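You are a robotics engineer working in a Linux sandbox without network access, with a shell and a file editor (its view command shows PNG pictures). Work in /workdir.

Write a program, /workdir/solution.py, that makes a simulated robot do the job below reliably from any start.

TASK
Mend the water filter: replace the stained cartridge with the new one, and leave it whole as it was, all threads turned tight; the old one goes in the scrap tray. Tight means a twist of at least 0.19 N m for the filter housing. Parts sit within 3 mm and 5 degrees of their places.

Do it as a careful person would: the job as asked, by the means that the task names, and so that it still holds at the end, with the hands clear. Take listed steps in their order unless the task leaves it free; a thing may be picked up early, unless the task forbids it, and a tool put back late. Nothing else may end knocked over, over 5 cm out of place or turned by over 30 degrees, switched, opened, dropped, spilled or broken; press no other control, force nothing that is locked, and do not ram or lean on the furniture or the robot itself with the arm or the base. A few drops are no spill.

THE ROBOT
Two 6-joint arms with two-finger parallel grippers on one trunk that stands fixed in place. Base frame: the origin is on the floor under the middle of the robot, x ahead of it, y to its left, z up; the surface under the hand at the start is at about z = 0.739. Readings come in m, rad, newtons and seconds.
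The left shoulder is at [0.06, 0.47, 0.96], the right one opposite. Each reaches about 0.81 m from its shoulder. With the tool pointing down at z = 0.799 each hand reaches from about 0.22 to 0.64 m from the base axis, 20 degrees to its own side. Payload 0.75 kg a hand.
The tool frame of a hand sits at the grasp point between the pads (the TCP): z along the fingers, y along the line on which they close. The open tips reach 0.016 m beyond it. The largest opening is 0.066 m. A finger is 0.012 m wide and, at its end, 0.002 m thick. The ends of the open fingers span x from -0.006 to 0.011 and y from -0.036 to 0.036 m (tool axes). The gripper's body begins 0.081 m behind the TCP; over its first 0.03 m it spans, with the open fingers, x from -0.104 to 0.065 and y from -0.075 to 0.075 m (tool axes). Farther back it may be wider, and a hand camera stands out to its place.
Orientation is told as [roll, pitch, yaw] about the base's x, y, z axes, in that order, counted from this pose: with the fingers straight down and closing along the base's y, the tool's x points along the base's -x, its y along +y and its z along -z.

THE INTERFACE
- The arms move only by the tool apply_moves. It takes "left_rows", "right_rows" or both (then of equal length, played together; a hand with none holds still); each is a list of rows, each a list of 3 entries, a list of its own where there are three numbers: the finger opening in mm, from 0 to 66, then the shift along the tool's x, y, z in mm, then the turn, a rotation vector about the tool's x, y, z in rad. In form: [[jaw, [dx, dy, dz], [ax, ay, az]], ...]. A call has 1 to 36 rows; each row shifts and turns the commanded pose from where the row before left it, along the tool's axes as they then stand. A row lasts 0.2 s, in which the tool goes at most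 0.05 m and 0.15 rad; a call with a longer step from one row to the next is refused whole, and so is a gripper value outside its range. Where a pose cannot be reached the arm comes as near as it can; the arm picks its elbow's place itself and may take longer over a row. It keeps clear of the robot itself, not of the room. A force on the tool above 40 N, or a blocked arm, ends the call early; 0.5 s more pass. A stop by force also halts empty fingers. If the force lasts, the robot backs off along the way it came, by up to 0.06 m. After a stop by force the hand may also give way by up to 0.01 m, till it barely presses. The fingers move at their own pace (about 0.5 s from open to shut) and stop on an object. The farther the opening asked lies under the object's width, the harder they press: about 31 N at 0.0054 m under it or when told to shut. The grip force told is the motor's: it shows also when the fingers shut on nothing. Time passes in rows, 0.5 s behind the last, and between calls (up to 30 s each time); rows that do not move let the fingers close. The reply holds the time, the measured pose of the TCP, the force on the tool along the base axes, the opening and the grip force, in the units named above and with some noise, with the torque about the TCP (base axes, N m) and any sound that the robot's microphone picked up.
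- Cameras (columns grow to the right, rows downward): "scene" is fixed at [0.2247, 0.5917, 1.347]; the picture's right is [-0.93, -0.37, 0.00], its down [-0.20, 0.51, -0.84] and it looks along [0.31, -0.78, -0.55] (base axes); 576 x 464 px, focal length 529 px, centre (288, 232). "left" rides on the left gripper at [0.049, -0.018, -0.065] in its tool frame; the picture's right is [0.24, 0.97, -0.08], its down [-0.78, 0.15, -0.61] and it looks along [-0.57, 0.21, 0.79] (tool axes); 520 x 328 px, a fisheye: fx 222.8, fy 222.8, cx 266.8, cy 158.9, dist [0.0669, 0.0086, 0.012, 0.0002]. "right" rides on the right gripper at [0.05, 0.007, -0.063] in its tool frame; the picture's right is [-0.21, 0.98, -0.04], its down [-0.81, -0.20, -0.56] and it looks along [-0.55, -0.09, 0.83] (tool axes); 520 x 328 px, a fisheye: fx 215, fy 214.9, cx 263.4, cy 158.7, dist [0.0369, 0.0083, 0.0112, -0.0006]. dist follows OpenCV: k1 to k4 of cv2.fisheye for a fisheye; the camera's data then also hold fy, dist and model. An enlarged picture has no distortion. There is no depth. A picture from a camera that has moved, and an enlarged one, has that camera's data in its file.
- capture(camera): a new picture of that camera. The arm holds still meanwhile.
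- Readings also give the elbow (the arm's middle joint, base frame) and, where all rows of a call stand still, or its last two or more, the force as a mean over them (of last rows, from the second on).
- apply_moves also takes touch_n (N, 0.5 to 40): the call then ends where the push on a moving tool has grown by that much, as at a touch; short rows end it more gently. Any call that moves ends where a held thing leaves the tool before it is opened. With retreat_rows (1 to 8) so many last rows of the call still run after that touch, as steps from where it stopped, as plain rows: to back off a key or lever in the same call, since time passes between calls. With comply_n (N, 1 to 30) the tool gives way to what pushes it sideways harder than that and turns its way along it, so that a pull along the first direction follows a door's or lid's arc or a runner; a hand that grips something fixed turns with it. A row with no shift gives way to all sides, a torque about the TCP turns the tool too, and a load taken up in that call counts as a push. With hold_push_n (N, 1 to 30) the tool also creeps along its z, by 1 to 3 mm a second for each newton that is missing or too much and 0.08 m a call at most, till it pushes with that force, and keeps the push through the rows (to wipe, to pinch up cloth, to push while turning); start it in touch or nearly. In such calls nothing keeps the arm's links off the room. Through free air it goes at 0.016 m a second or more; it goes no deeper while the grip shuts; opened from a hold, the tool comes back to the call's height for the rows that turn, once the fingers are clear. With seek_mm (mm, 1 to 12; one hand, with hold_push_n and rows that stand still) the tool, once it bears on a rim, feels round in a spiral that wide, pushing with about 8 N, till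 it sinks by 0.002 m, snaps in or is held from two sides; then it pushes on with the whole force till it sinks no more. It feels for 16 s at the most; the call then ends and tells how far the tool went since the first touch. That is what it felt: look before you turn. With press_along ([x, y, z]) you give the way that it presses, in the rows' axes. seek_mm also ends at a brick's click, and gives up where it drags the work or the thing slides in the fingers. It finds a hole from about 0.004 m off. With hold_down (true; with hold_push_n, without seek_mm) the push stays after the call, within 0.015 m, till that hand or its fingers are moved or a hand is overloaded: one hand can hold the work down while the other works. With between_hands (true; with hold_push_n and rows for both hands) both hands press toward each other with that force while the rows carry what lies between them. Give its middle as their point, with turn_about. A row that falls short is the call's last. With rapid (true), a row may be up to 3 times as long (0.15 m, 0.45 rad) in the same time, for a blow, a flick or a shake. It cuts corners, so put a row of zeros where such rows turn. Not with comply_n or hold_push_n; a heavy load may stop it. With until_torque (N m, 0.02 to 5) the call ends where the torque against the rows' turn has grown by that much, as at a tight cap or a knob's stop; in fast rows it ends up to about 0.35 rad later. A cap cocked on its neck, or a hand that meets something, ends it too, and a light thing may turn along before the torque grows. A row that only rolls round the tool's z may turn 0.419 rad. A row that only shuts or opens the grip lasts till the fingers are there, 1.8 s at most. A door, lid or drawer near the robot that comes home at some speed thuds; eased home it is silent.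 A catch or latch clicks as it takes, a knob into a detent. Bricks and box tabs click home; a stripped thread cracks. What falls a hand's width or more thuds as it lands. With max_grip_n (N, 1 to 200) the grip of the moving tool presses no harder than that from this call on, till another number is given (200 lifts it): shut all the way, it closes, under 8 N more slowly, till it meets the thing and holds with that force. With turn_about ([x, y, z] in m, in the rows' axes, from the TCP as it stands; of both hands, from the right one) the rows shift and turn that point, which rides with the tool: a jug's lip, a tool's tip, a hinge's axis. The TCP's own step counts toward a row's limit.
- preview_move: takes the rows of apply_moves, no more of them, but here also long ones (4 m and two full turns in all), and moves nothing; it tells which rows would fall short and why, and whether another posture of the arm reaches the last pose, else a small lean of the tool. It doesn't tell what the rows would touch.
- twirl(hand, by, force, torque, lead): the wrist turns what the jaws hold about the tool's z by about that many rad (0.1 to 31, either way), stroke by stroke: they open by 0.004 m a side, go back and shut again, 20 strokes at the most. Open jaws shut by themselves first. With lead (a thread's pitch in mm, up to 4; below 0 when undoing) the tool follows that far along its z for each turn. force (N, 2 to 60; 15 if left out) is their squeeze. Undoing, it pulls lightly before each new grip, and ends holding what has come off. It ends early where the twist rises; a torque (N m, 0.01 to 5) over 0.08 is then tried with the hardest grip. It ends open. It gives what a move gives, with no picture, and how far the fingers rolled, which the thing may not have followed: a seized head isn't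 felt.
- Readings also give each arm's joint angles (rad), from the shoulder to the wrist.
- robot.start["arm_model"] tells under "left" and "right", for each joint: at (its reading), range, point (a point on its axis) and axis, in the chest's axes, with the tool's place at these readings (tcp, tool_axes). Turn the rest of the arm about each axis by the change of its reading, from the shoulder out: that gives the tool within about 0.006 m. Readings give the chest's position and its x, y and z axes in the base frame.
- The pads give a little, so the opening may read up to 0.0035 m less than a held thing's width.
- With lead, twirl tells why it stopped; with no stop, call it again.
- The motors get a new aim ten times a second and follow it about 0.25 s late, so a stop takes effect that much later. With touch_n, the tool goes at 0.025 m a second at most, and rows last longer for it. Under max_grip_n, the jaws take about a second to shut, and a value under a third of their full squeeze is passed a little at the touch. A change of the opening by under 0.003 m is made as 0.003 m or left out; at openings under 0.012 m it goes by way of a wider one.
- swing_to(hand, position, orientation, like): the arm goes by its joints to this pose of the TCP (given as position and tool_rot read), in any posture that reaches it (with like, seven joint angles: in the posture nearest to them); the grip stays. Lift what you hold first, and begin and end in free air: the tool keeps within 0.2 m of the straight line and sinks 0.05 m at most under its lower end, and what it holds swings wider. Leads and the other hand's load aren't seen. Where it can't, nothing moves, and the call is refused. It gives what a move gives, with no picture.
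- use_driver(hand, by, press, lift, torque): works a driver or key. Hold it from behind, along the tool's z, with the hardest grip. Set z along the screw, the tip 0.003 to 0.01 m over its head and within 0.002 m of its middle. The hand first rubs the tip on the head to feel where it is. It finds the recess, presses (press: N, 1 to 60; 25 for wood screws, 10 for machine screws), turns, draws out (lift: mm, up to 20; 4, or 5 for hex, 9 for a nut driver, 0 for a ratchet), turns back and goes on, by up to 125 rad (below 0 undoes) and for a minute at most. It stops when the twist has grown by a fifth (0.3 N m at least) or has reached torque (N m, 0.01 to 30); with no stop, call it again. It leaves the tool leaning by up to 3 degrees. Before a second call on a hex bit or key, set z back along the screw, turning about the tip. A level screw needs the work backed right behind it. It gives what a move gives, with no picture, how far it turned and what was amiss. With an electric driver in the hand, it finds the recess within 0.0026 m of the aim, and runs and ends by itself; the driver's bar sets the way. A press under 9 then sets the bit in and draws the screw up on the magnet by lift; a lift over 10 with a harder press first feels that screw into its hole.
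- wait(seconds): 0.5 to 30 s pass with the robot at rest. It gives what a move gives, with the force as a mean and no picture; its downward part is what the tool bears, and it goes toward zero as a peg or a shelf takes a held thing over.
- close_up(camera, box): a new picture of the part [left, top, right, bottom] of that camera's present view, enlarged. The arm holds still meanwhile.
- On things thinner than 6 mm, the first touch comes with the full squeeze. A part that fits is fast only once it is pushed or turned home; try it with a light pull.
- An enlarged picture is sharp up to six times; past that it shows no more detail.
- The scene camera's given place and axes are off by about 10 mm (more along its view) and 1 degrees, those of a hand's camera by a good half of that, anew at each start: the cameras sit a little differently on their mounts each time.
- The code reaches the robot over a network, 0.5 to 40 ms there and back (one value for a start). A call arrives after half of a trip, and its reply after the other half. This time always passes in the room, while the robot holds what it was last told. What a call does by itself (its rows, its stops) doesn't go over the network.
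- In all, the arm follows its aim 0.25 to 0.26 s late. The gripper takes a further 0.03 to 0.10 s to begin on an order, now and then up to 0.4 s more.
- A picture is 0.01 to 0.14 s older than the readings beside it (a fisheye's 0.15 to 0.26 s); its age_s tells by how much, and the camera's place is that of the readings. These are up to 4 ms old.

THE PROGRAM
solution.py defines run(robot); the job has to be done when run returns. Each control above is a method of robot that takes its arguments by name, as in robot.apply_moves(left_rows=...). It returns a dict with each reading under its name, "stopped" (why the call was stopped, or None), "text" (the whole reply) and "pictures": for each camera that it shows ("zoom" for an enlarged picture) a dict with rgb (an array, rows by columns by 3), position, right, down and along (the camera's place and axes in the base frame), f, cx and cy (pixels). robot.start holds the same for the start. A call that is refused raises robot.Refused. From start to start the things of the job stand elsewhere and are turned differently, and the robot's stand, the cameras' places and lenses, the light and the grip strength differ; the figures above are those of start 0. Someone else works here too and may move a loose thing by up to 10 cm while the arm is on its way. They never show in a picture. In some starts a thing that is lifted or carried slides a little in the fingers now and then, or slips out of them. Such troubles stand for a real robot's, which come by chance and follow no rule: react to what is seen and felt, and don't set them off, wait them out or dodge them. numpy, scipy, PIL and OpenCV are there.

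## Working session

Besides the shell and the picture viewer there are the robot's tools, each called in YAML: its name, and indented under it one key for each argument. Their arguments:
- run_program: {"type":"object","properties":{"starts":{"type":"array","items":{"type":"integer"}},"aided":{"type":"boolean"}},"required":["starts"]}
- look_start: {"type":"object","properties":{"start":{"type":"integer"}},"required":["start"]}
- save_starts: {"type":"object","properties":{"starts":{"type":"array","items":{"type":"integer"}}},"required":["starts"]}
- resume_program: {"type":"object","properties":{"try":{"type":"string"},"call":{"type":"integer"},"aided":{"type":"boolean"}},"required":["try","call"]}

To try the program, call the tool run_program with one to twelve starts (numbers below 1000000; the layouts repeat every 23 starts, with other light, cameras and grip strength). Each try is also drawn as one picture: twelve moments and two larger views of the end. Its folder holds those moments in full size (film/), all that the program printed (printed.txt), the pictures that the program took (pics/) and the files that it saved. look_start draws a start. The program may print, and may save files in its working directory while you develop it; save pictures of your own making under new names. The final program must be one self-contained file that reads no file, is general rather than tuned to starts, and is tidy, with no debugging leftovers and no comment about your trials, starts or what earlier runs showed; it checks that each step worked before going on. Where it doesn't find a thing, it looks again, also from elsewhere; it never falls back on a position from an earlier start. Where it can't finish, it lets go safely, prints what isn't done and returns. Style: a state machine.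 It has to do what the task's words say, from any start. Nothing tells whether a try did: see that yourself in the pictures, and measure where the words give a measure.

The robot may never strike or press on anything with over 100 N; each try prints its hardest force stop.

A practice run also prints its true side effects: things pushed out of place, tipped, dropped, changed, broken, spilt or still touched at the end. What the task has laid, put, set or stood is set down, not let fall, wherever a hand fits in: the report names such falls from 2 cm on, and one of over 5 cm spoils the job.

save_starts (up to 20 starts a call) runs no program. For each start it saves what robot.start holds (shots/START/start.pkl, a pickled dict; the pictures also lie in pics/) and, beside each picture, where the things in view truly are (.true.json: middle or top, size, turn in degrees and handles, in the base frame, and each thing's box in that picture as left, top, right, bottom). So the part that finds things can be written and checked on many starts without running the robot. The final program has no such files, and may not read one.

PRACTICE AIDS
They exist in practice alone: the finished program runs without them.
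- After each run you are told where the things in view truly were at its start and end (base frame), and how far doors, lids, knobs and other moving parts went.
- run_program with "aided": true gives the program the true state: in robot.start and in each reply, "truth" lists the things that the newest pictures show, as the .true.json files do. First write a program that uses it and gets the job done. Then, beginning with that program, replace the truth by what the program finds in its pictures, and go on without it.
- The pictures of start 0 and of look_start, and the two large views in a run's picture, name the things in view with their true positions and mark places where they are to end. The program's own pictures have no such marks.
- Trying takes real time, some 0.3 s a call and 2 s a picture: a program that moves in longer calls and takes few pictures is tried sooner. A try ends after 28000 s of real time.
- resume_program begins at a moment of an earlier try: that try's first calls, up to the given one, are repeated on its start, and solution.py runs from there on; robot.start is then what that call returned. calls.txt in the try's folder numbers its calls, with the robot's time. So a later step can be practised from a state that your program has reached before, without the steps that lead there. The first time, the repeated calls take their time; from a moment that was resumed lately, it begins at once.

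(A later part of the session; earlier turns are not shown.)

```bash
        arm.move(arm.leaning(raised(arm.pose(), 100)))
        arm.set_jaw(OPEN)
        dbg_fit(arm.look(), 'laid', None, None) #D
        self.rest(arm)
        return self.decide

    def fit_new(self):
        return self.fit(self.new)

    def fit_cap(self):
        return self.fit(self.cap)

    def fit(self, part):
        self.pick_up(part)
        self.insert(part, part.seat)
        self.let_go(self.right, ON_FILTER)
        self.sight(part)
        dbg('seated', self.offset(part)) #D
        if self.offset(part)[2] > 2.5:
            raise Trouble(f"the {part.name} is not down on its seat")
        self.seated.add(part)
        return self.decide

    def fit_housing(self):
        """Lowers the housing over the cartridge onto the neck, and starts its thread."""
        arm, housing = self.right, self.housing
        self.pick_up(housing)
        self.insert(housing, self.cap.seat)
        self.lower(housing, np.linspace(110, NECK_TOP + 5, 8))
        for _ in range(4):
            self.line_up(housing, NECK_TOP + 5, settle=False)
            if self.lower(housing, np.arange(NECK_TOP - 1, DECK - 10, -2.5), 4.0) < NECK_TOP - 3.5:
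                break
            self.draw_up(housing, 10.0)
        else:
            raise Trouble("the housing does not go onto the neck")
        housing.place = ON_FILTER
        self.turn_in()
        return self.screw_on

    def turn_in(self):
        """One stroke along the thread. Tells whether the twist rose."""
        arm = self.right
        angle = ROLL_END - arm.joints()[5]
        rose = arm.roll(angle, pace=0.15, sink=THREAD_PITCH * angle / (2 * np.pi), until_torque=0.12)
        dbg('screw', rose, arm.joints()[5], arm.read('force'), arm.read('torque')) #D
        self.let_go(arm, ON_FILTER)
        return rose

    def screw_on(self):
        for _ in range(5):
            self.grasp(self.housing, -ROLL_END)
            dbg('stroke', self.offset(self.housing), self.right.opening()) #D
            if self.turn_in():
                return self.tighten
        raise Trouble("the housing's thread does not take")

    def tighten(self):
        """Presses the filter onto the table and turns the housing until the twist is well over tight."""
        arm, housing = self.right, self.housing
        self.grasp(housing)
        hand, twists = arm.pose(), []
        arm.press([raised(hand, -depth) for depth in np.arange(1.5, 14, 1.5)], 7.0)
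        while len(twists) < 3 or (np.mean(twists[-3:]) < AIMED_TWIST and len(twists) < 70):
            arm.roll(0.025)
            twists.append(arm.read("torque")[2])
        twist = np.convolve(twists, np.ones(3) / 3, "valid").max()
        dbg('twists', np.array(twists), arm.read('force')) #D
        self.let_go(arm, ON_FILTER)
        self.sight(housing)
        dbg('seated', self.offset(housing), twist) #D
        if twist < TIGHT_TWIST + 0.1 or self.offset(housing)[2] > 2.5:
            raise Trouble(f"the housing is not home: {twist:.2f} N m, {self.offset(housing)[2]:.1f} mm high")
        print(f"The housing is tightened with {twist:.2f} N m.")
        self.tight = True
        return self.decide

    def search(self):
        part = next(part for part in self.parts if part.place == LOST)
        part.place = self.search_part(part)
        dbg('found', part.name, part.place) #D
        if part.place == LOST:
            return self.give_up
        return self.decide

    def recover(self):
        """After a trouble: notes what has left the hands, and draws empty hands back."""
        self.link.call("wait", seconds=1.0)
        for arm, part in self.holds.items():
            if part and not self.gripping(arm):
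                self.holds[arm], part.place, part.pose = None, LOST, arm.pose() @ part.in_hand
                dbg('dropped', part.name, 'foot', part.pose[:3, 3] - self.base[:3, 3]) #D
            elif part and part.place != IN_HAND:
                self.let_go(arm, part.place)
            if not self.holds[arm]:
                arm.set_jaw(OPEN)
                if arm.pose()[2, 3] < self.floor + 250:
                    arm.move(arm.leaning(arm.pose() @ pose(-UP * 50)), pace=8.0)
        return self.decide

    def finish(self):
        self.rest(self.right)
        print("The filter is mended and the stained cartridge is in the scrap tray.")

    def give_up(self):
        print("Not done:", [(part.name, part.place) for part in self.parts])


def run(robot):
    Job(robot).run()
E
python - <<'E'
from rep import rep
rep('b','TRAY_FLOOR, TRAY_RIM = 4.0, 35.0\n','''TRAY_FLOOR, TRAY_RIM = 4.0, 35.0
TAP_LINE = ([(-100, 20, z) for z in range(40, 155, 12)]
            + [(-135 + 35 * np.cos(a), 20, 152 + 35 * np.sin(a)) for a in np.linspace(0, 4.0, 13)])
''')
rep('c','def best_of(','''def around(frame, reach):
    """The square area around a pose."""
    x, y = frame[:2, 3]
    return x - reach, x + reach, y - reach, y + reach


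def best_of(''')
rep('d','route = self.route([raised(goal, 20)], 12.0)','route = self.route([self.leaning(raised(goal, 20))], 12.0)')
E
./build.sh; cp devsol.py solution.py
python - <<'E'
from off import *
V=pickle.load(open('/tmp/V.pkl','rb'));ims=[]
for k in (45,46,47):
    v=V[k];im=bright(v.rgb).copy()
    for a in v.pixels(np.array(TAP_LINE,float)): cv2.circle(im,tuple(np.round(a).astype(int)),2,(255,255,0),-1)
    ims.append(im)
for r in ('015_start50','015_start47','015_start51'):
  F=Fake(r);J=Job(F)
  k=[i for i,p in enumerate(F.pics) if p[1]=='left'][1];F.at(1);J.left.find_camera();F.at(k);v=J.left.look();f=find_filter(v,J.filter_shape(),1.03,739,TABLE_AREA);im=bright(v.rgb).copy()
  for a in v.pixels(carry(f.pose,np.array(TAP_LINE,float))): cv2.circle(im,tuple(np.round(a).astype(int)),2,(255,255,0),-1)
  ims.append(im)
mont(ims,'/tmp/a.png',3,.9)
E
```

```text
(no output)
```

View /tmp/a.png

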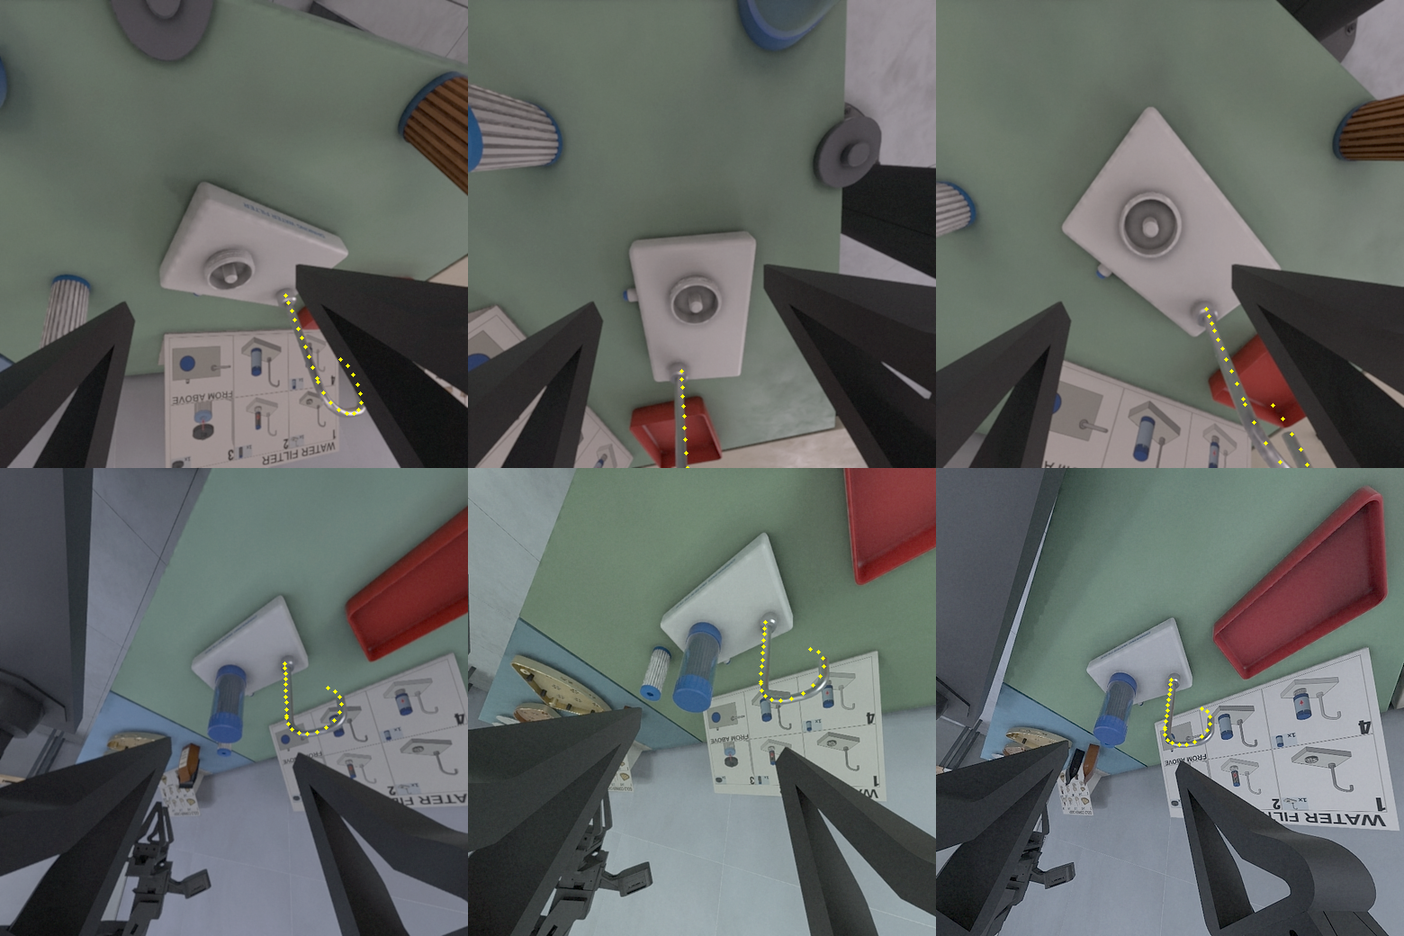

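```bash
cd /workdir && ls && wc -l src/*.py && cat src/a_geom.py src/b_shapes.py
```

```text
__pycache__
build.sh
core.py
core_old.py
dev.py
devrun.py
devsol.py
ef.py
exp.py
final.py
fitbase.py
fitfinger.py
geo.py
kin.py
kin2.py
mont.py
off.py
ov.py
pics
rep.py
runs
sfm.py
shots
solution.py
src
src_old
st_10.pkl
start0
summ.py
t1.py
t2.py
t3.py
tab.py
   82 src/a_geom.py
   75 src/b_shapes.py
  260 src/c_vision.py
  221 src/d_arm.py
   34 src/e_calib.py
  257 src/f_cell.py
  158 src/g_hands.py
  325 src/h_job.py
 1412 total
import itertools

import cv2
import numpy as np
from scipy.ndimage import map_coordinates
from scipy.optimize import least_squares
from scipy.spatial.transform import Rotation

# ---------------------------------------------------------------- geometry
# Lengths are in mm and angles in rad. A pose is a 4 x 4 matrix.

DEG = np.pi / 180
UP = np.array([0.0, 0.0, 1.0])
FINGERS_DOWN = np.diag([-1.0, 1.0, -1.0])
norm = np.linalg.norm
inv = np.linalg.inv


def rot(vector):
    return cv2.Rodrigues(np.asarray(vector, float))[0]


def rotvec(matrix):
    return Rotation.from_matrix(matrix).as_rotvec()


def pose(place=(0, 0, 0), axes=None):
    result = np.eye(4)
    result[:3, 3] = place
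    if axes is not None:
        result[:3, :3] = axes
    return result


def carry(frame, points):
    return np.asarray(points, float) @ frame[:3, :3].T + frame[:3, 3]


def raised(frame, height):
    return pose(UP * height) @ frame


def unit(vector):
    return np.asarray(vector, float) / max(norm(vector), 1e-9)


def angle_between(a, b):
    return np.arctan2(norm(np.cross(a, b)), np.dot(a, b))


def swing(a, b):
    """The shortest rotation that takes direction a to direction b."""
    return rot(unit(np.cross(a, b)) * angle_between(a, b))


def about(point, axes):
    """The rotation `axes` about `point`, as a pose."""
    return pose(point - axes @ point, axes)


def wrap(angle):
    return (angle + np.pi) % (2 * np.pi) - np.pi


def heading(angle):
    return np.array([np.cos(angle), np.sin(angle), 0.0])


def bearing(vector):
    return np.arctan2(vector[1], vector[0])


def pointing(yaw=0.0, lean=0.0):
    """Tool axes with the fingers down, then leaning out by `lean` towards `yaw`."""
    return rot(UP * yaw) @ rot([0, -lean, 0]) @ FINGERS_DOWN


def between(a, b, part):
    turn = rotvec(b[:3, :3] @ a[:3, :3].T)
    return pose(a[:3, 3] + part * (b[:3, 3] - a[:3, 3]), rot(part * turn) @ a[:3, :3])


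# ------------------------------------------------------------------ shapes
# A shape is a list of convex pieces, front to back. The filter's parts share one
# size factor, which is measured. Round parts have their origin in the middle of their foot.


class Piece:
    """A convex piece of one colour; only the outline at its `crisp` corners is an edge."""

    def __init__(self, colour, corners, crisp=None):
        self.colour = colour
        self.corners = np.asarray(corners, float)
        self.crisp = np.ones(len(corners), bool) if crisp is None else crisp(self.corners)


def lathe(*profile):
    angles = np.linspace(0, 2 * np.pi, 60, endpoint=False)
    return np.concatenate([np.c_[r * np.cos(angles), r * np.sin(angles), np.full(60, z)]
                           for r, z in profile])


def rounded_block(back, front, side, radius, *profile):
    centres = [(front - radius, side - radius), (back + radius, side - radius),
               (back + radius, radius - side), (front - radius, radius - side)]
    return np.array([(x, y, z) + (radius - inset) * heading((k + part) * np.pi / 2)
                     for inset, z in profile for k, (x, y) in enumerate(centres)
                     for part in np.linspace(0, 1, 6)])


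def finger(opening, side, length=1.0):
    tip = np.array([[-2, 0, 16], [8, 0, 16], [8, 1.72, 16], [-2, 1.72, 16]])
    root = np.array([[-13.1, 3, -15], [14, 3, -15], [14, 15.55, -15], [-13.1, 15.55, -15]])
    return (np.r_[tip, tip + length * (root - tip)] + (0, opening / 2, 0)) * (1, side, 1)


def screen(*profile):
    """A piece that only hides what lies behind it."""
    return Piece("dark", lathe(*profile), lambda c: np.zeros(len(c), bool))


def lifted(shape, height):
    return [Piece(piece.colour, piece.corners + UP * height, lambda _: piece.crisp) for piece in shape]


def corners_of(shape):
    return np.concatenate([piece.corners for piece in shape])


def sized(size):
    return np.diag([size, size, size, 1.0])


def rigid(frame):
    """A shape's pose without its size factor."""
    return pose(frame[:3, 3], frame[:3, :3] / norm(frame[:3, 0]))


def tray_shape(length, width):
    return [Piece("red", rounded_block(-length / 2, length / 2, width / 2, 9.0, (8, 0), (0, TRAY_RIM)))]


DECK, NECK_TOP, SPIGOT_TOP, TAP_TOP = 33.0, 46.0, 50.0, 191.0
TRAY_FLOOR, TRAY_RIM = 4.0, 35.0
TAP_LINE = ([(-100, 20, z) for z in range(40, 155, 12)]
            + [(-135 + 35 * np.cos(a), 20, 152 + 35 * np.sin(a)) for a in np.linspace(0, 4.0, 13)])

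BLOCK = [Piece("white", rounded_block(-128.8, 55.4, 58.0, 6.0,
                                      (3.7, 0), (0, 3.7), (0, DECK - 3.6), (3.6, DECK)))]
HOUSING_TOP = [Piece("blue", lathe((27.05, 130), (29, 128.1), (29, 118)), lambda c: c[:, 2] > 120)]
HOUSING_FOOT = [Piece("blue", lathe((29.4, 0), (29.4, 12)), lambda c: c[:, 2] < 1)]
HOUSING_LEDGE = [Piece("blue", lathe((29.9, 12), (29.9, 14), (29, 118)), lambda c: c[:, 2] < 13)]
CARTRIDGE_TOP = [Piece("blue", lathe((19.75, 106.8), (19.75, 98.8)), lambda c: c[:, 2] > 102)]
CARTRIDGE_FOOT = [Piece("blue", lathe((19.75, 0), (19.75, 8), (19, 98)), lambda c: c[:, 2] < 1)]
STAINED_PLEATS = [Piece("red", lathe((19, 8), (19, 98.8)))]
CAP_TOP = [screen((7.5, 11.4), (7.5, 22.5)), Piece("grey", lathe((23.2, 11.4), (23.8, 10.8), (23.8, 0)))]
```

```bash
cd /workdir && cat src/c_vision.py
```

```text
# ------------------------------------------------------------------ vision

COLOURS = {"blue": (-0.6, -0.4, 1.0), "dark": (-0.3, -0.4, -0.3), "grey": (0.1, -1.2, 0.7),
           "white": (0.9, -0.6, 0.4), "red": (1.0, -1.0, 0.0)}
FAR, NEAR = (10, 7, 5, 3, 2, 2), (6, 4, 3, 2, 2)


def within(polygon, pixels, margin):
    """Which pixels lie in the convex hull of `polygon`, widened by `margin`."""
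    hull = cv2.convexHull(polygon.astype(np.float32))[:, 0].astype(float)
    sides = np.roll(hull, -1, 0) - hull
    normals = sides[:, ::-1] * (1, -1) / (norm(sides, axis=1)[:, None] + 1e-9)
    return (pixels @ normals.T - (hull * normals).sum(1) < margin).all(1)


class Fit:
    """A fitted pose; for each piece, its visible outline points and the share of them on an edge."""

    def __init__(self, frame, shares, counts):
        self.pose, self.shares, self.counts = frame, np.array(shares), np.array(counts)

    def good(self, share=0.6, count=8):
        """Whether enough is in sight, and each piece that is in plain sight fits."""
        judged = self.counts >= count
        return bool(self.counts[judged].sum() >= 2 * count and self.shares[judged].min() >= share)

    def support(self):
        return self.shares @ self.counts


class View:
    """An undistorted picture, its camera's pose, and the things that hide parts of it."""

    def __init__(self, picture, camera=None):
        self.rgb = np.asarray(picture["rgb"], np.float32)
        self.focal = picture["f"]
        self.centre = np.array([picture["cx"], picture["cy"]]) - 0.5
        if camera is None:
            axes = np.array([picture["right"], picture["down"], picture["along"]]).T
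            camera = pose(1000 * np.array(picture["position"]), rot(rotvec(axes)))
        self.camera = camera
        self.covers = []
        self._layers = {}

    def layer(self, colour, blur=0.8):
        if (colour, blur) not in self._layers:
            mixed = self.rgb @ np.array(COLOURS[colour], np.float32)
            self._layers[colour, blur] = cv2.GaussianBlur(mixed, (0, 0), blur)
        return self._layers[colour, blur]

    def pixels(self, points):
        local = (points - self.camera[:3, 3]) @ self.camera[:3, :3]
        return self.centre + self.focal * local[..., :2] / np.maximum(local[..., 2:], 5.0)

    def shows(self, pixels, covers=()):
        seen = ((pixels > 4) & (pixels < np.array(self.rgb.shape[1::-1]) - 5)).all(1)
        for polygon in itertools.chain(self.covers, covers):
            seen &= ~within(polygon, pixels, 4)
        return seen

    @staticmethod
    def sample(layer, pixels):
        return map_coordinates(layer, [pixels[..., 1], pixels[..., 0]], order=1, mode="nearest")

    def outline(self, shape, frame, covers=(), gap=4.0):
        """For each piece, the visible points of its outline and their outward normals."""
        drawn = [self.pixels(carry(frame, piece.corners)) for piece in shape]
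        result = []
        for rank, (piece, corners) in enumerate(zip(shape, drawn)):
            first = cv2.convexHull(corners.astype(np.float32), returnPoints=False).ravel()
            second = np.roll(first, -1)
            sides = corners[second] - corners[first]
            lengths = norm(sides, axis=1) + 1e-9
            run = np.r_[0, np.cumsum(lengths)]
            step = np.clip(gap, run[-1] / 600, run[-1] / 48)
            along = np.arange(step / 2, run[-1], step)
            k = np.searchsorted(run, along) - 1
            part = ((along - run[k]) / lengths[k])[:, None]
            points = piece.corners[first[k]] * (1 - part) + piece.corners[second[k]] * part
            normals = sides[k, ::-1] * (1, -1) / lengths[k, None]
            in_front = [np.concatenate(drawn[:rank])] if rank else []
            keep = self.shows(self.pixels(carry(frame, points)), [*covers, *in_front])
            keep &= piece.crisp[first[k]] | piece.crisp[second[k]]
            result.append((points[keep], normals[keep]))
        return result

    def edges(self, colour, pixels, normals, reach):
        """How far along each normal the colour ends, and whether it clearly does."""
        steps = np.arange(-reach - 2, reach + 2.01, 0.5)
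        across = np.array([-1.5, 0, 1.5])[:, None] * (normals[:, ::-1] * (-1, 1))[:, None, None]
        probes = pixels[:, None, None] + steps[:, None, None] * normals[:, None, None] + across
        profile = self.sample(self.layer(colour), probes).mean(2)
        drop = profile[:, :-6] - profile[:, 6:]
        rows = np.arange(len(pixels))
        k = np.clip(drop.argmax(1), 1, drop.shape[1] - 2)
        before, peak, after = drop[rows, k - 1], drop[rows, k], drop[rows, k + 1]
        clear = (peak > 4) & (peak >= before) & (peak >= after)
        shift = 0.25 * (before - after) / np.minimum(before - 2 * peak + after, -1e-6)
        return np.where(clear, steps[k + 3] + shift, 0.0), clear

    def contrast(self, shape, frames, covers=()):
        """How well the outline meets edges at each of many poses near the first one."""
        frames = np.asarray(frames)
        total = np.zeros(len(frames))
        for piece, (points, normals) in zip(shape, self.outline(shape, frames[0], covers)):
            moved = points @ frames[:, :3, :3].transpose(0, 2, 1) + frames[:, None, :3, 3]
            pixels, layer = self.pixels(moved), self.layer(piece.colour, 1.5)
            drop = self.sample(layer, pixels - 2.5 * normals) - self.sample(layer, pixels + 2.5 * normals)
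            total += np.clip(drop, 0, 12).sum(1) / (len(points) + 8)
        return total

    def slide(self, shape, frame, reach, covers=()):
        """The pose, shifted across the line of sight by up to `reach`, that fits best."""
        sight = carry(frame, corners_of(shape).mean(0)) - self.camera[:3, 3]
        axes = swing(UP, unit(sight) * np.sign(sight[2]))
        count = min(int(reach / (2.5 * norm(sight) / self.focal)) + 1, 25)
        grid = np.linspace(-reach, reach, 2 * count + 1)
        frames = [frame] + [pose(axes @ (x, y, 0)) @ frame for x in grid for y in grid]
        return frames[self.contrast(shape, frames, covers).argmax()]

    def refine(self, shape, frame, covers=(), reaches=FAR, shift=20.0, tilt=4 * DEG):
        """Draws the outline onto the nearest edges; `shift` and `tilt` tell how far to trust `frame`."""
        pivot = carry(frame, corners_of(shape).mean(0))
        spread = np.r_[np.ones(3) * shift, np.ones(3) * tilt]

        def moved(change):
            change = change * spread
            return pose(change[:3]) @ about(pivot, rot(change[3:])) @ frame

        def measure(change, reach):
            found = []
            for piece, (points, normals) in zip(shape, self.outline(shape, moved(change), covers)):
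                pixels = self.pixels(carry(moved(change), points))
                found.append((points, normals, pixels, *self.edges(piece.colour, pixels, normals, reach)))
            return found

        change = np.zeros(6)
        for reach in reaches:
            points, normals, pixels, offsets, clear = map(np.concatenate, zip(*measure(change, reach)))
            for _ in range(3):
                misses = np.array([((self.pixels(carry(moved(change + nudge), points)) - pixels) * normals).sum(1)
                                   - offsets for nudge in np.r_[np.zeros((1, 6)), 1e-4 * np.eye(6)]])
                slopes = (misses[1:] - misses[0]) / 1e-4
                weights = clear / (1 + (5 * misses[0] / reach) ** 2) / (0.4 * reach) ** 2
                change = change - np.linalg.solve((slopes * weights) @ slopes.T + np.eye(6),
                                                  (slopes * weights) @ misses[0] + change)
        hits = [clear & (abs(offsets) < 1.0) for *_, offsets, clear in measure(change, 3)]
        return Fit(moved(change), [hit.sum() / max(len(hit), 1) for hit in hits], [len(hit) for hit in hits])

    def plan(self, layer, height, area, step):
        """A layer as seen from straight above, had all of it the given height."""
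        xs, ys = np.arange(area[0], area[1], step), np.arange(area[2], area[3], step)
        points = np.stack([*np.meshgrid(xs, ys, indexing="ij"), np.full((len(xs), len(ys)), height)], -1)
        pixels = self.pixels(points)
        seen = self.shows(pixels.reshape(-1, 2)).reshape(pixels.shape[:2])
        return self.sample(layer, pixels), seen, points

    def discs(self, colour, radius, height, area, most=5):
        """The likeliest middles of level discs of about this radius and height."""
        step = radius / 12
        level, seen, points = self.plan(self.layer(colour), height, area, step)
        slopes = np.array(np.gradient(cv2.GaussianBlur(level, (0, 0), 0.8)))
        slopes = slopes * seen / (norm(slopes, axis=0) + 3)
        offsets = np.mgrid[-18:19, -18:19]
        distance = norm(offsets, axis=0) + 1e-9
        radii = np.arange(10.0, 15.1, 0.5)
        scores = []
        for r in radii:
            ring = np.exp(-(distance - r) ** 2)
            scores.append(-sum(cv2.filter2D(slope, -1, ring * offset / distance / ring.sum(),
                                            borderType=cv2.BORDER_CONSTANT)
                               for slope, offset in zip(slopes, offsets)))
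        best, which = np.max(scores, 0), np.argmax(scores, 0)
        eye, found = self.camera[:3, 3], []
        while len(found) < most and best.max() > 0.2:
            at = np.unravel_index(best.argmax(), best.shape)
            found.append(eye + (points[at] - eye) * 12 / radii[which[at]])
            best[norm(points - points[at], axis=2) < 0.6 * radius] = 0
        return found


def fit_ends(view, top, foot, frame, lean=8 * DEG):
    """Fits both ends of a housing or cartridge whose top lies about as `frame` says."""
    frame = view.refine(top, frame, reaches=(8, 5, 3, 2), tilt=0.5 * DEG).pose
    middle = carry(frame, corners_of(top).mean(0))
    grid = np.linspace(-lean, lean, 31)
    frames = [frame] + [about(middle, rot(rigid(frame)[:3, :2] @ (x, y))) @ frame for x in grid for y in grid]
    lid = view.pixels(carry(frame, corners_of(top)))
    return view.refine(top + foot, frames[view.contrast(foot, frames, [lid]).argmax()], reaches=NEAR)


def around(frame, reach):
    """The square area around a pose."""
    x, y = frame[:2, 3]
    return x - reach, x + reach, y - reach, y + reach


def best_of(fits, share=0.6, count=8):
    return max((fit for fit in fits if fit.good(share, count)), key=Fit.support, default=None)


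def find_filter(view, shape, size, floor, area):
    """The best fit of the closed filter in the area, or None."""
    height = corners_of(HOUSING_TOP)[:, 2].max()
    for top in view.discs("blue", 29 * size, floor + (DECK + height) * size, area):
        housing = fit_ends(view, HOUSING_TOP, HOUSING_FOOT, pose(top - UP * height * size) @ sized(size))
        if housing.shares[0] < 0.6:
            continue
        frames = [housing.pose @ pose(-UP * DECK, rot(UP * yaw)) for yaw in np.arange(0, 360, 3) * DEG]
        covers = [view.pixels(carry(housing.pose, corners_of(HOUSING_TOP + HOUSING_FOOT)))]
        scores = [view.contrast(BLOCK, [frame], covers)[0] for frame in frames]
        fit = best_of([view.refine(shape, frames[k], reaches=reaches)
                       for k in np.argsort(scores)[-4:] for reaches in (FAR, NEAR)], count=15)
        if fit:
            return fit
    return None


def find_moved(view, shape, frame, covers=()):
    """The best fit of something that was shoved over the table from `frame`, or None."""
    frames = [view.slide(shape, frame @ pose(axes=rot(UP * yaw)), 120.0, covers)
              for yaw in np.arange(-42, 43, 7) * DEG]
    return best_of([view.refine(shape, frame, covers) for frame in frames], count=20)


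def free_table(view, base, size, area, step=3.0):
    """The visible points of the area, and how far inside the bare table each lies (below 0: outside)."""
    layers = [view.plan(cv2.GaussianBlur(view.rgb[..., k], (0, 0), 1.0), base[2, 3], area, step) for k in range(3)]
    _, seen, points = layers[0]
    shade = cv2.GaussianBlur(np.log(np.dstack([layer[0] for layer in layers]) + 8), (0, 0), 0.8)
    tint = shade - shade.mean(2, keepdims=True)
    local = carry(inv(base), points) / size
    gap = np.maximum(abs(local[..., 0] + 37) - 92, abs(local[..., 1]) - 58)
    beside = seen & (gap > 10) & (gap < 50)
    steep = norm(np.gradient(shade, axis=(0, 1)), axis=0).max(2) > 0.03
    bare = seen & (gap > 0) & ~steep & (norm(tint - np.median(tint[beside], 0), axis=2) < 0.12)
    bare = cv2.medianBlur(bare.astype(np.uint8), 3)
    labels = cv2.connectedComponents(bare, connectivity=4)[1]
    table = labels == np.bincount(labels[beside], minlength=2)[1:].argmax() + 1
    inside, outside = (cv2.distanceTransform(np.pad(mask, 1).astype(np.uint8), cv2.DIST_L2, 5)[1:-1, 1:-1]
                       for mask in (table, seen & ~table))
    dbg_img(np.clip(128 + (inside - outside) * 5, 0, 255)[::-1, ::-1]) #D
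    picked = seen[::4, ::4]
    return points[::4, ::4][picked], step * (inside - outside)[::4, ::4][picked]


def find_tray(view, floor, area, step=2.0):
    """The red tray's pose, length and width, and whether all of it is in sight; or None."""
    redness = view.layer("red") / (15 - 3 * view.layer("dark"))
    level, seen, points = view.plan(redness, floor + TRAY_RIM, area, step)
    red = cv2.morphologyEx((seen & (level > 0.17)).astype(np.uint8), cv2.MORPH_CLOSE, np.ones((11, 11)))
    count, labels, stats, _ = cv2.connectedComponentsWithStats(red)
    if count < 2 or stats[1:, cv2.CC_STAT_AREA].max() * step ** 2 < 4000:
        return None
    tray = labels == stats[1:, cv2.CC_STAT_AREA].argmax() + 1
    (x, y), sides, angle = cv2.minAreaRect(points[tray][:, :2].astype(np.float32))
    whole = seen[cv2.dilate(tray.astype(np.uint8), np.ones((5, 5))) > 0].all()
    yaw = (angle + 90 * (sides[1] > sides[0])) * DEG
    return pose((x, y, floor), rot(UP * yaw)), max(sides), min(sides), whole
```

```bash
cd /workdir && cat src/d_arm.py src/e_calib.py
```

```text
# -------------------------------------------------------------------- arms

JOINTS = [0, 1, 3, 4, 5, 6]
PITCHING = np.array([0, 1, 1, 0, 1, 0])
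OPEN, TIP, WRIST, REACH = 66.0, 16.0, 200.0, 595.0
DEAD_BAND = np.array([0.28, 1.5, 0.85, 0.33, 0.5, 0.2]) * DEG
WIDE_BOX, NEAR_BOX, FINGER_BOX = [80, 20, 460, 220], [125, 0, 425, 230], [130, 30, 390, 290]


class Trouble(Exception):
    """A step did not work."""


class Link:
    """Passes calls on to the robot and keeps the newest readings."""

    def __init__(self, robot):
        self.robot = robot
        self.readings = dict(robot.start)

    def call(self, name, **arguments):
        try:
            reply = getattr(self.robot, name)(**arguments)
        except self.robot.Refused as refusal:
            raise Trouble(f"{name} was refused: {refusal}") from refusal
        self.readings.update(reply)
        return reply


class Arm:
    """One arm.

    `slack` is how far its joints truly stand from their readings; `lead` is how far
    their aims run ahead to take up friction.
    """

    def __init__(self, link, side):
        self.link, self.side = link, side
        model = link.readings["arm_model"][side]
        chest = pose(1000 * np.array(link.readings["chest position"]),
                     rot(rotvec(np.array(link.readings["chest axes"]).T)))
        self.zero = np.array(model["at"])[JOINTS]
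        self.limits = np.array(model["range"])[JOINTS].T
        self.pivots = carry(chest, 1000 * np.array(model["point"])[JOINTS])
        self.axes = np.array([chest[:3, :3] @ unit(model["axis"][k]) for k in JOINTS])
        self.home = chest @ pose(1000 * np.array(model["tcp"]), rot(rotvec(np.array(model["tool_axes"]).T)))
        self.shoulder = self.pivots[1]
        self.slack = np.zeros(6)
        self.lead = np.zeros(6)
        self.mount = None
        self.jaw = OPEN

    def read(self, name):
        return np.array(self.link.readings[f"{self.side}_{name}"], float)

    def opening(self):
        return 1000 * float(self.read("opening"))

    def forward(self, joints):
        """The tool's pose at these joint angles, and how it changes with each of them."""
        frame, pivots, axes = np.eye(4), [], []
        for pivot, axis, angle in zip(self.pivots, self.axes, joints - self.zero):
            pivots.append(carry(frame, pivot))
            axes.append(frame[:3, :3] @ axis)
            frame = frame @ about(pivot, rot(axis * angle))
        frame = frame @ self.home
        return frame, np.c_[np.cross(axes, frame[:3, 3] - pivots), 200 * np.array(axes)].T

    def solve(self, goal, joints):
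        """The joint angles near `joints` that bring the tool to `goal`, or next to it."""
        for _ in range(40):
            frame, slopes = self.forward(joints)
            miss = np.r_[goal[:3, 3] - frame[:3, 3], 200 * rotvec(goal[:3, :3] @ frame[:3, :3].T)]
            if norm(miss) < 0.01:
                break
            step = np.linalg.solve(slopes.T @ slopes + (10 + 300 * norm(miss)) * np.eye(6), slopes.T @ miss)
            joints = joints + step
            joints[2] = abs(joints[2])
        return joints

    def joints(self):
        axes = Rotation.from_euler("xyz", self.read("tool_rot")).as_matrix() @ FINGERS_DOWN
        return self.solve(pose(1000 * self.read("position"), axes), self.read("joint angles")[JOINTS])

    def pose(self):
        return self.forward(self.joints() + self.slack)[0]

    def correct(self, true_pose):
        joints = self.joints()
        self.slack = self.solve(true_pose, joints + self.slack) - joints

    def upright(self, place, roll=0.0):
        """The tool at `place`, pointing down, with the wrist's roll reading about `roll`."""
        return pose(place, pointing(bearing(place - self.shoulder) - roll - self.slack[5]))

    def stretch(self, goal):
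        return norm(carry(goal, -UP * WRIST) - self.shoulder)

    def leaning(self, goal, pivot=None):
        """The goal, leaned out about `pivot` as far as it takes to come within reach."""
        pivot = goal[:3, 3] if pivot is None else pivot
        axis = unit(np.cross(pivot - self.shoulder, UP))
        leaned = (about(pivot, rot(axis * angle)) @ goal for angle in np.arange(0, 70, 0.25) * DEG)
        return next((frame for frame in leaned if self.stretch(frame) < REACH), goal)

    def facing(self, target, distance, lean=0.0):
        """A pose from which the camera sees `target` clear of the fingers."""
        axes = pointing(bearing(target - self.shoulder), lean)
        return self.leaning(pose(target - axes @ (35 - 0.15 * distance, 0, distance), axes), target)

    def posture(self, goal, joints):
        """The readings at the goal on the way from `joints`, and how far the tool rolls; or None."""
        axes = self.forward(joints + self.slack)[0][:3, :3]
        unrolled = pose(goal[:3, 3], swing(axes[:, 2], goal[:3, 2]) @ axes)
        end = self.solve(unrolled, joints + self.slack) - self.slack
        roll = wrap(end[5] + bearing((inv(unrolled) @ goal)[:3, 0])) - end[5]
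        end[5] += roll
        short = norm(self.forward(end + self.slack)[0][:3, 3] - goal[:3, 3])
        return (end, roll) if short < 2 and (np.clip(end, *self.limits) == end).all() else None

    def route(self, goals, pace=25.0):
        """Joint readings along straight lines through the goals, a row apart."""
        route, here = [self.joints()], self.pose()
        for goal in goals:
            found = self.posture(goal, route[-1])
            if not found:
                raise Trouble(f"the {self.side} arm cannot reach {goal[:3, 3].round()}")
            roll = UP * found[1]
            turn = np.hypot(found[1], angle_between(here[:3, 2], goal[:3, 2]))
            count = int(max(norm(goal[:3, 3] - here[:3, 3]), 250 * turn) / pace) + 1
            for part in np.arange(1, count + 1) / count:
                frame = between(here, goal @ pose(axes=rot(-roll)), part) @ pose(axes=rot(part * roll))
                route.append(self.solve(frame, route[-1] + self.slack) - self.slack)
            here = goal
        return route

    def follow(self, route, relax=False, **options):
        frames = [self.forward(route[0] + self.lead)[0]]
        for before, joints in zip(route, route[1:]):
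            self.lead = np.clip(self.lead + 3 * (joints - before), -0.35 * DEAD_BAND, 0.35 * DEAD_BAND)
            frames.append(self.forward(joints + self.lead)[0])
        if relax:
            self.lead = self.lead * PITCHING
            frames.append(self.forward(route[-1] + self.lead)[0])
        steps = [inv(a) @ b for a, b in zip(frames, frames[1:])]
        return self.play([[self.jaw, step[:3, 3].tolist(), rotvec(step[:3, :3]).tolist()] for step in steps],
                         **options)

    def play(self, rows, **options):
        """Runs the rows. Tells whether a stop that was asked for ended them; any other is a trouble."""
        for first in range(0, len(rows), 36):
            reply = self.link.call("apply_moves", **{f"{self.side}_rows": rows[first:first + 36]}, **options)
            if reply["stopped"]:
                if {"until_torque", "touch_n"} & set(options) and "left the tool" not in reply["stopped"]:
                    return True
                raise Trouble(f"the {self.side} arm was stopped: {reply['stopped']}")
        return False

    def move(self, *goals, pace=25.0, **options):
        return self.follow(self.route(goals, pace), **options)

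    def settle(self, goal):
        """Comes down to the goal with each joint running one way, so that its friction repeats."""
        route = self.route([self.leaning(raised(goal, 20))], 12.0)
        end = self.solve(goal, route[-1] + self.slack) - self.slack
        way = np.where(PITCHING, np.sign(end - route[-1]), 1)
        back = route[-1] - way * np.array([0.7, 1.2, 0.6, 1.2, 1.0, 1.2]) * DEG
        route = [joints + (back - route[-1]) * k / (len(route) - 1) for k, joints in enumerate(route)]
        route += [back + (end - back) * part for part in (0, 0.3, 0.55, 0.7, 0.8, 0.87, 0.93, 0.97, 1, 1)]
        self.follow(route, relax=True)

    def press(self, goals, force=5.0):
        """Steps down through the goals until something bears the hand. Tells whether something does."""
        aim, pushes = self.joints(), [self.read("force")[2]]
        for goal in goals:
            before, aim = aim, self.solve(goal, aim + self.slack) - self.slack
            self.follow([before, (before + aim) / 2, aim])
            dbg(f'{self.pose()[2,3]-goal[2,3]:.1f}/{self.read("force")[2]}', end=' ') #D
            if self.read("force")[2] > np.median(pushes) + force:
                return True
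            pushes.append(self.read("force")[2])
        return False

    def roll(self, angle, pace=0.4, sink=0.0, **options):
        count = int(abs(angle) / pace) + 1
        return self.play([[self.jaw, [0, 0, sink / count], [0, 0, angle / count]]] * count, **options)

    def roll_to(self, reading, **options):
        return self.roll(reading - self.joints()[5], **options)

    def stay(self, count=1, **options):
        return self.play([[self.jaw, [0, 0, 0], [0, 0, 0]]] * count, **options)

    def set_jaw(self, opening, **options):
        self.jaw = float(np.clip(opening, 0, OPEN))
        return self.stay(2, **options)

    def look(self, box=NEAR_BOX):
        self.link.call("wait", seconds=0.5)
        picture = self.link.call("close_up", camera=self.side, box=box)["pictures"]["zoom"]
        if self.mount is None:
            return View(picture)
        hand = self.pose()
        view = View(picture, hand @ self.mount)
        view.covers = [view.pixels(carry(hand, finger(self.opening(), side, 1.8))) for side in (1, -1)]
        return view

    def find_camera(self):
        """Finds where the camera sits on the hand, from the outline of the open fingers."""
        view = self.look(FINGER_BOX)
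        view.camera = inv(self.forward(self.joints())[0]) @ view.camera
        shape = [Piece("dark", finger(self.opening(), side), lambda c: c[:, 2] > 0) for side in (1, -1)]
        sight = unit(UP * 16 - view.camera[:3, 3])
        fits = [view.refine(shape, view.slide(shape, pose(depth * sight), 12.0),
                            reaches=NEAR, shift=8.0, tilt=0.3 * DEG) for depth in range(-16, 17, 4)]
        best = max(fits, key=lambda fit: fit.shares.sum())
        if best.good(0.8, 25):
            self.mount = inv(best.pose) @ view.camera
        return self.mount is not None


# ------------------------------------------------------------- calibration

OFFSET_SPREAD = np.array([0.5, 1.0, 1.5, 3.0, 3.0, 4.0]) * DEG
PLAY_SPREAD = np.array([0.7, 0.2, 0.3, 0.4, 0.4, 1.0]) * DEG


def calibrate(arm, sightings, filter_pose, size):
    """The filter's pose and size, and the arm's mean slack, that explain all sightings.

    A sighting holds the joint readings and the camera's pose in the filter's own
    unscaled frame.
    """
    def unpack(x):
        return pose(x[:3], rot(UP * x[3])), x[4], x[5:]

    def misses(x):
        frame, factor, offsets = unpack(x)
        result = [offsets / OFFSET_SPREAD]
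        for joints, camera in sightings:
            hand = frame @ pose(factor * camera[:3, 3], camera[:3, :3]) @ inv(arm.mount)
            expected, slopes = arm.forward(joints + offsets)
            miss = np.r_[hand[:3, 3] - expected[:3, 3], 200 * rotvec(hand[:3, :3] @ expected[:3, :3].T)]
            scatter = (slopes * PLAY_SPREAD ** 2) @ slopes.T + np.eye(6)
            result.append(np.linalg.solve(np.linalg.cholesky(scatter), miss))
        return np.concatenate(result)

    start = np.r_[filter_pose[:3, 3], bearing(filter_pose[:3, 0]), size, np.zeros(6)]
    solved = least_squares(misses, start, loss="soft_l1", f_scale=2.0, x_scale="jac")
    dbg('calibration worst', abs(solved.fun).max()) #D
    if abs(solved.fun).max() > 6:
        raise Trouble("the views of the filter do not agree")
    return unpack(solved.x)
```

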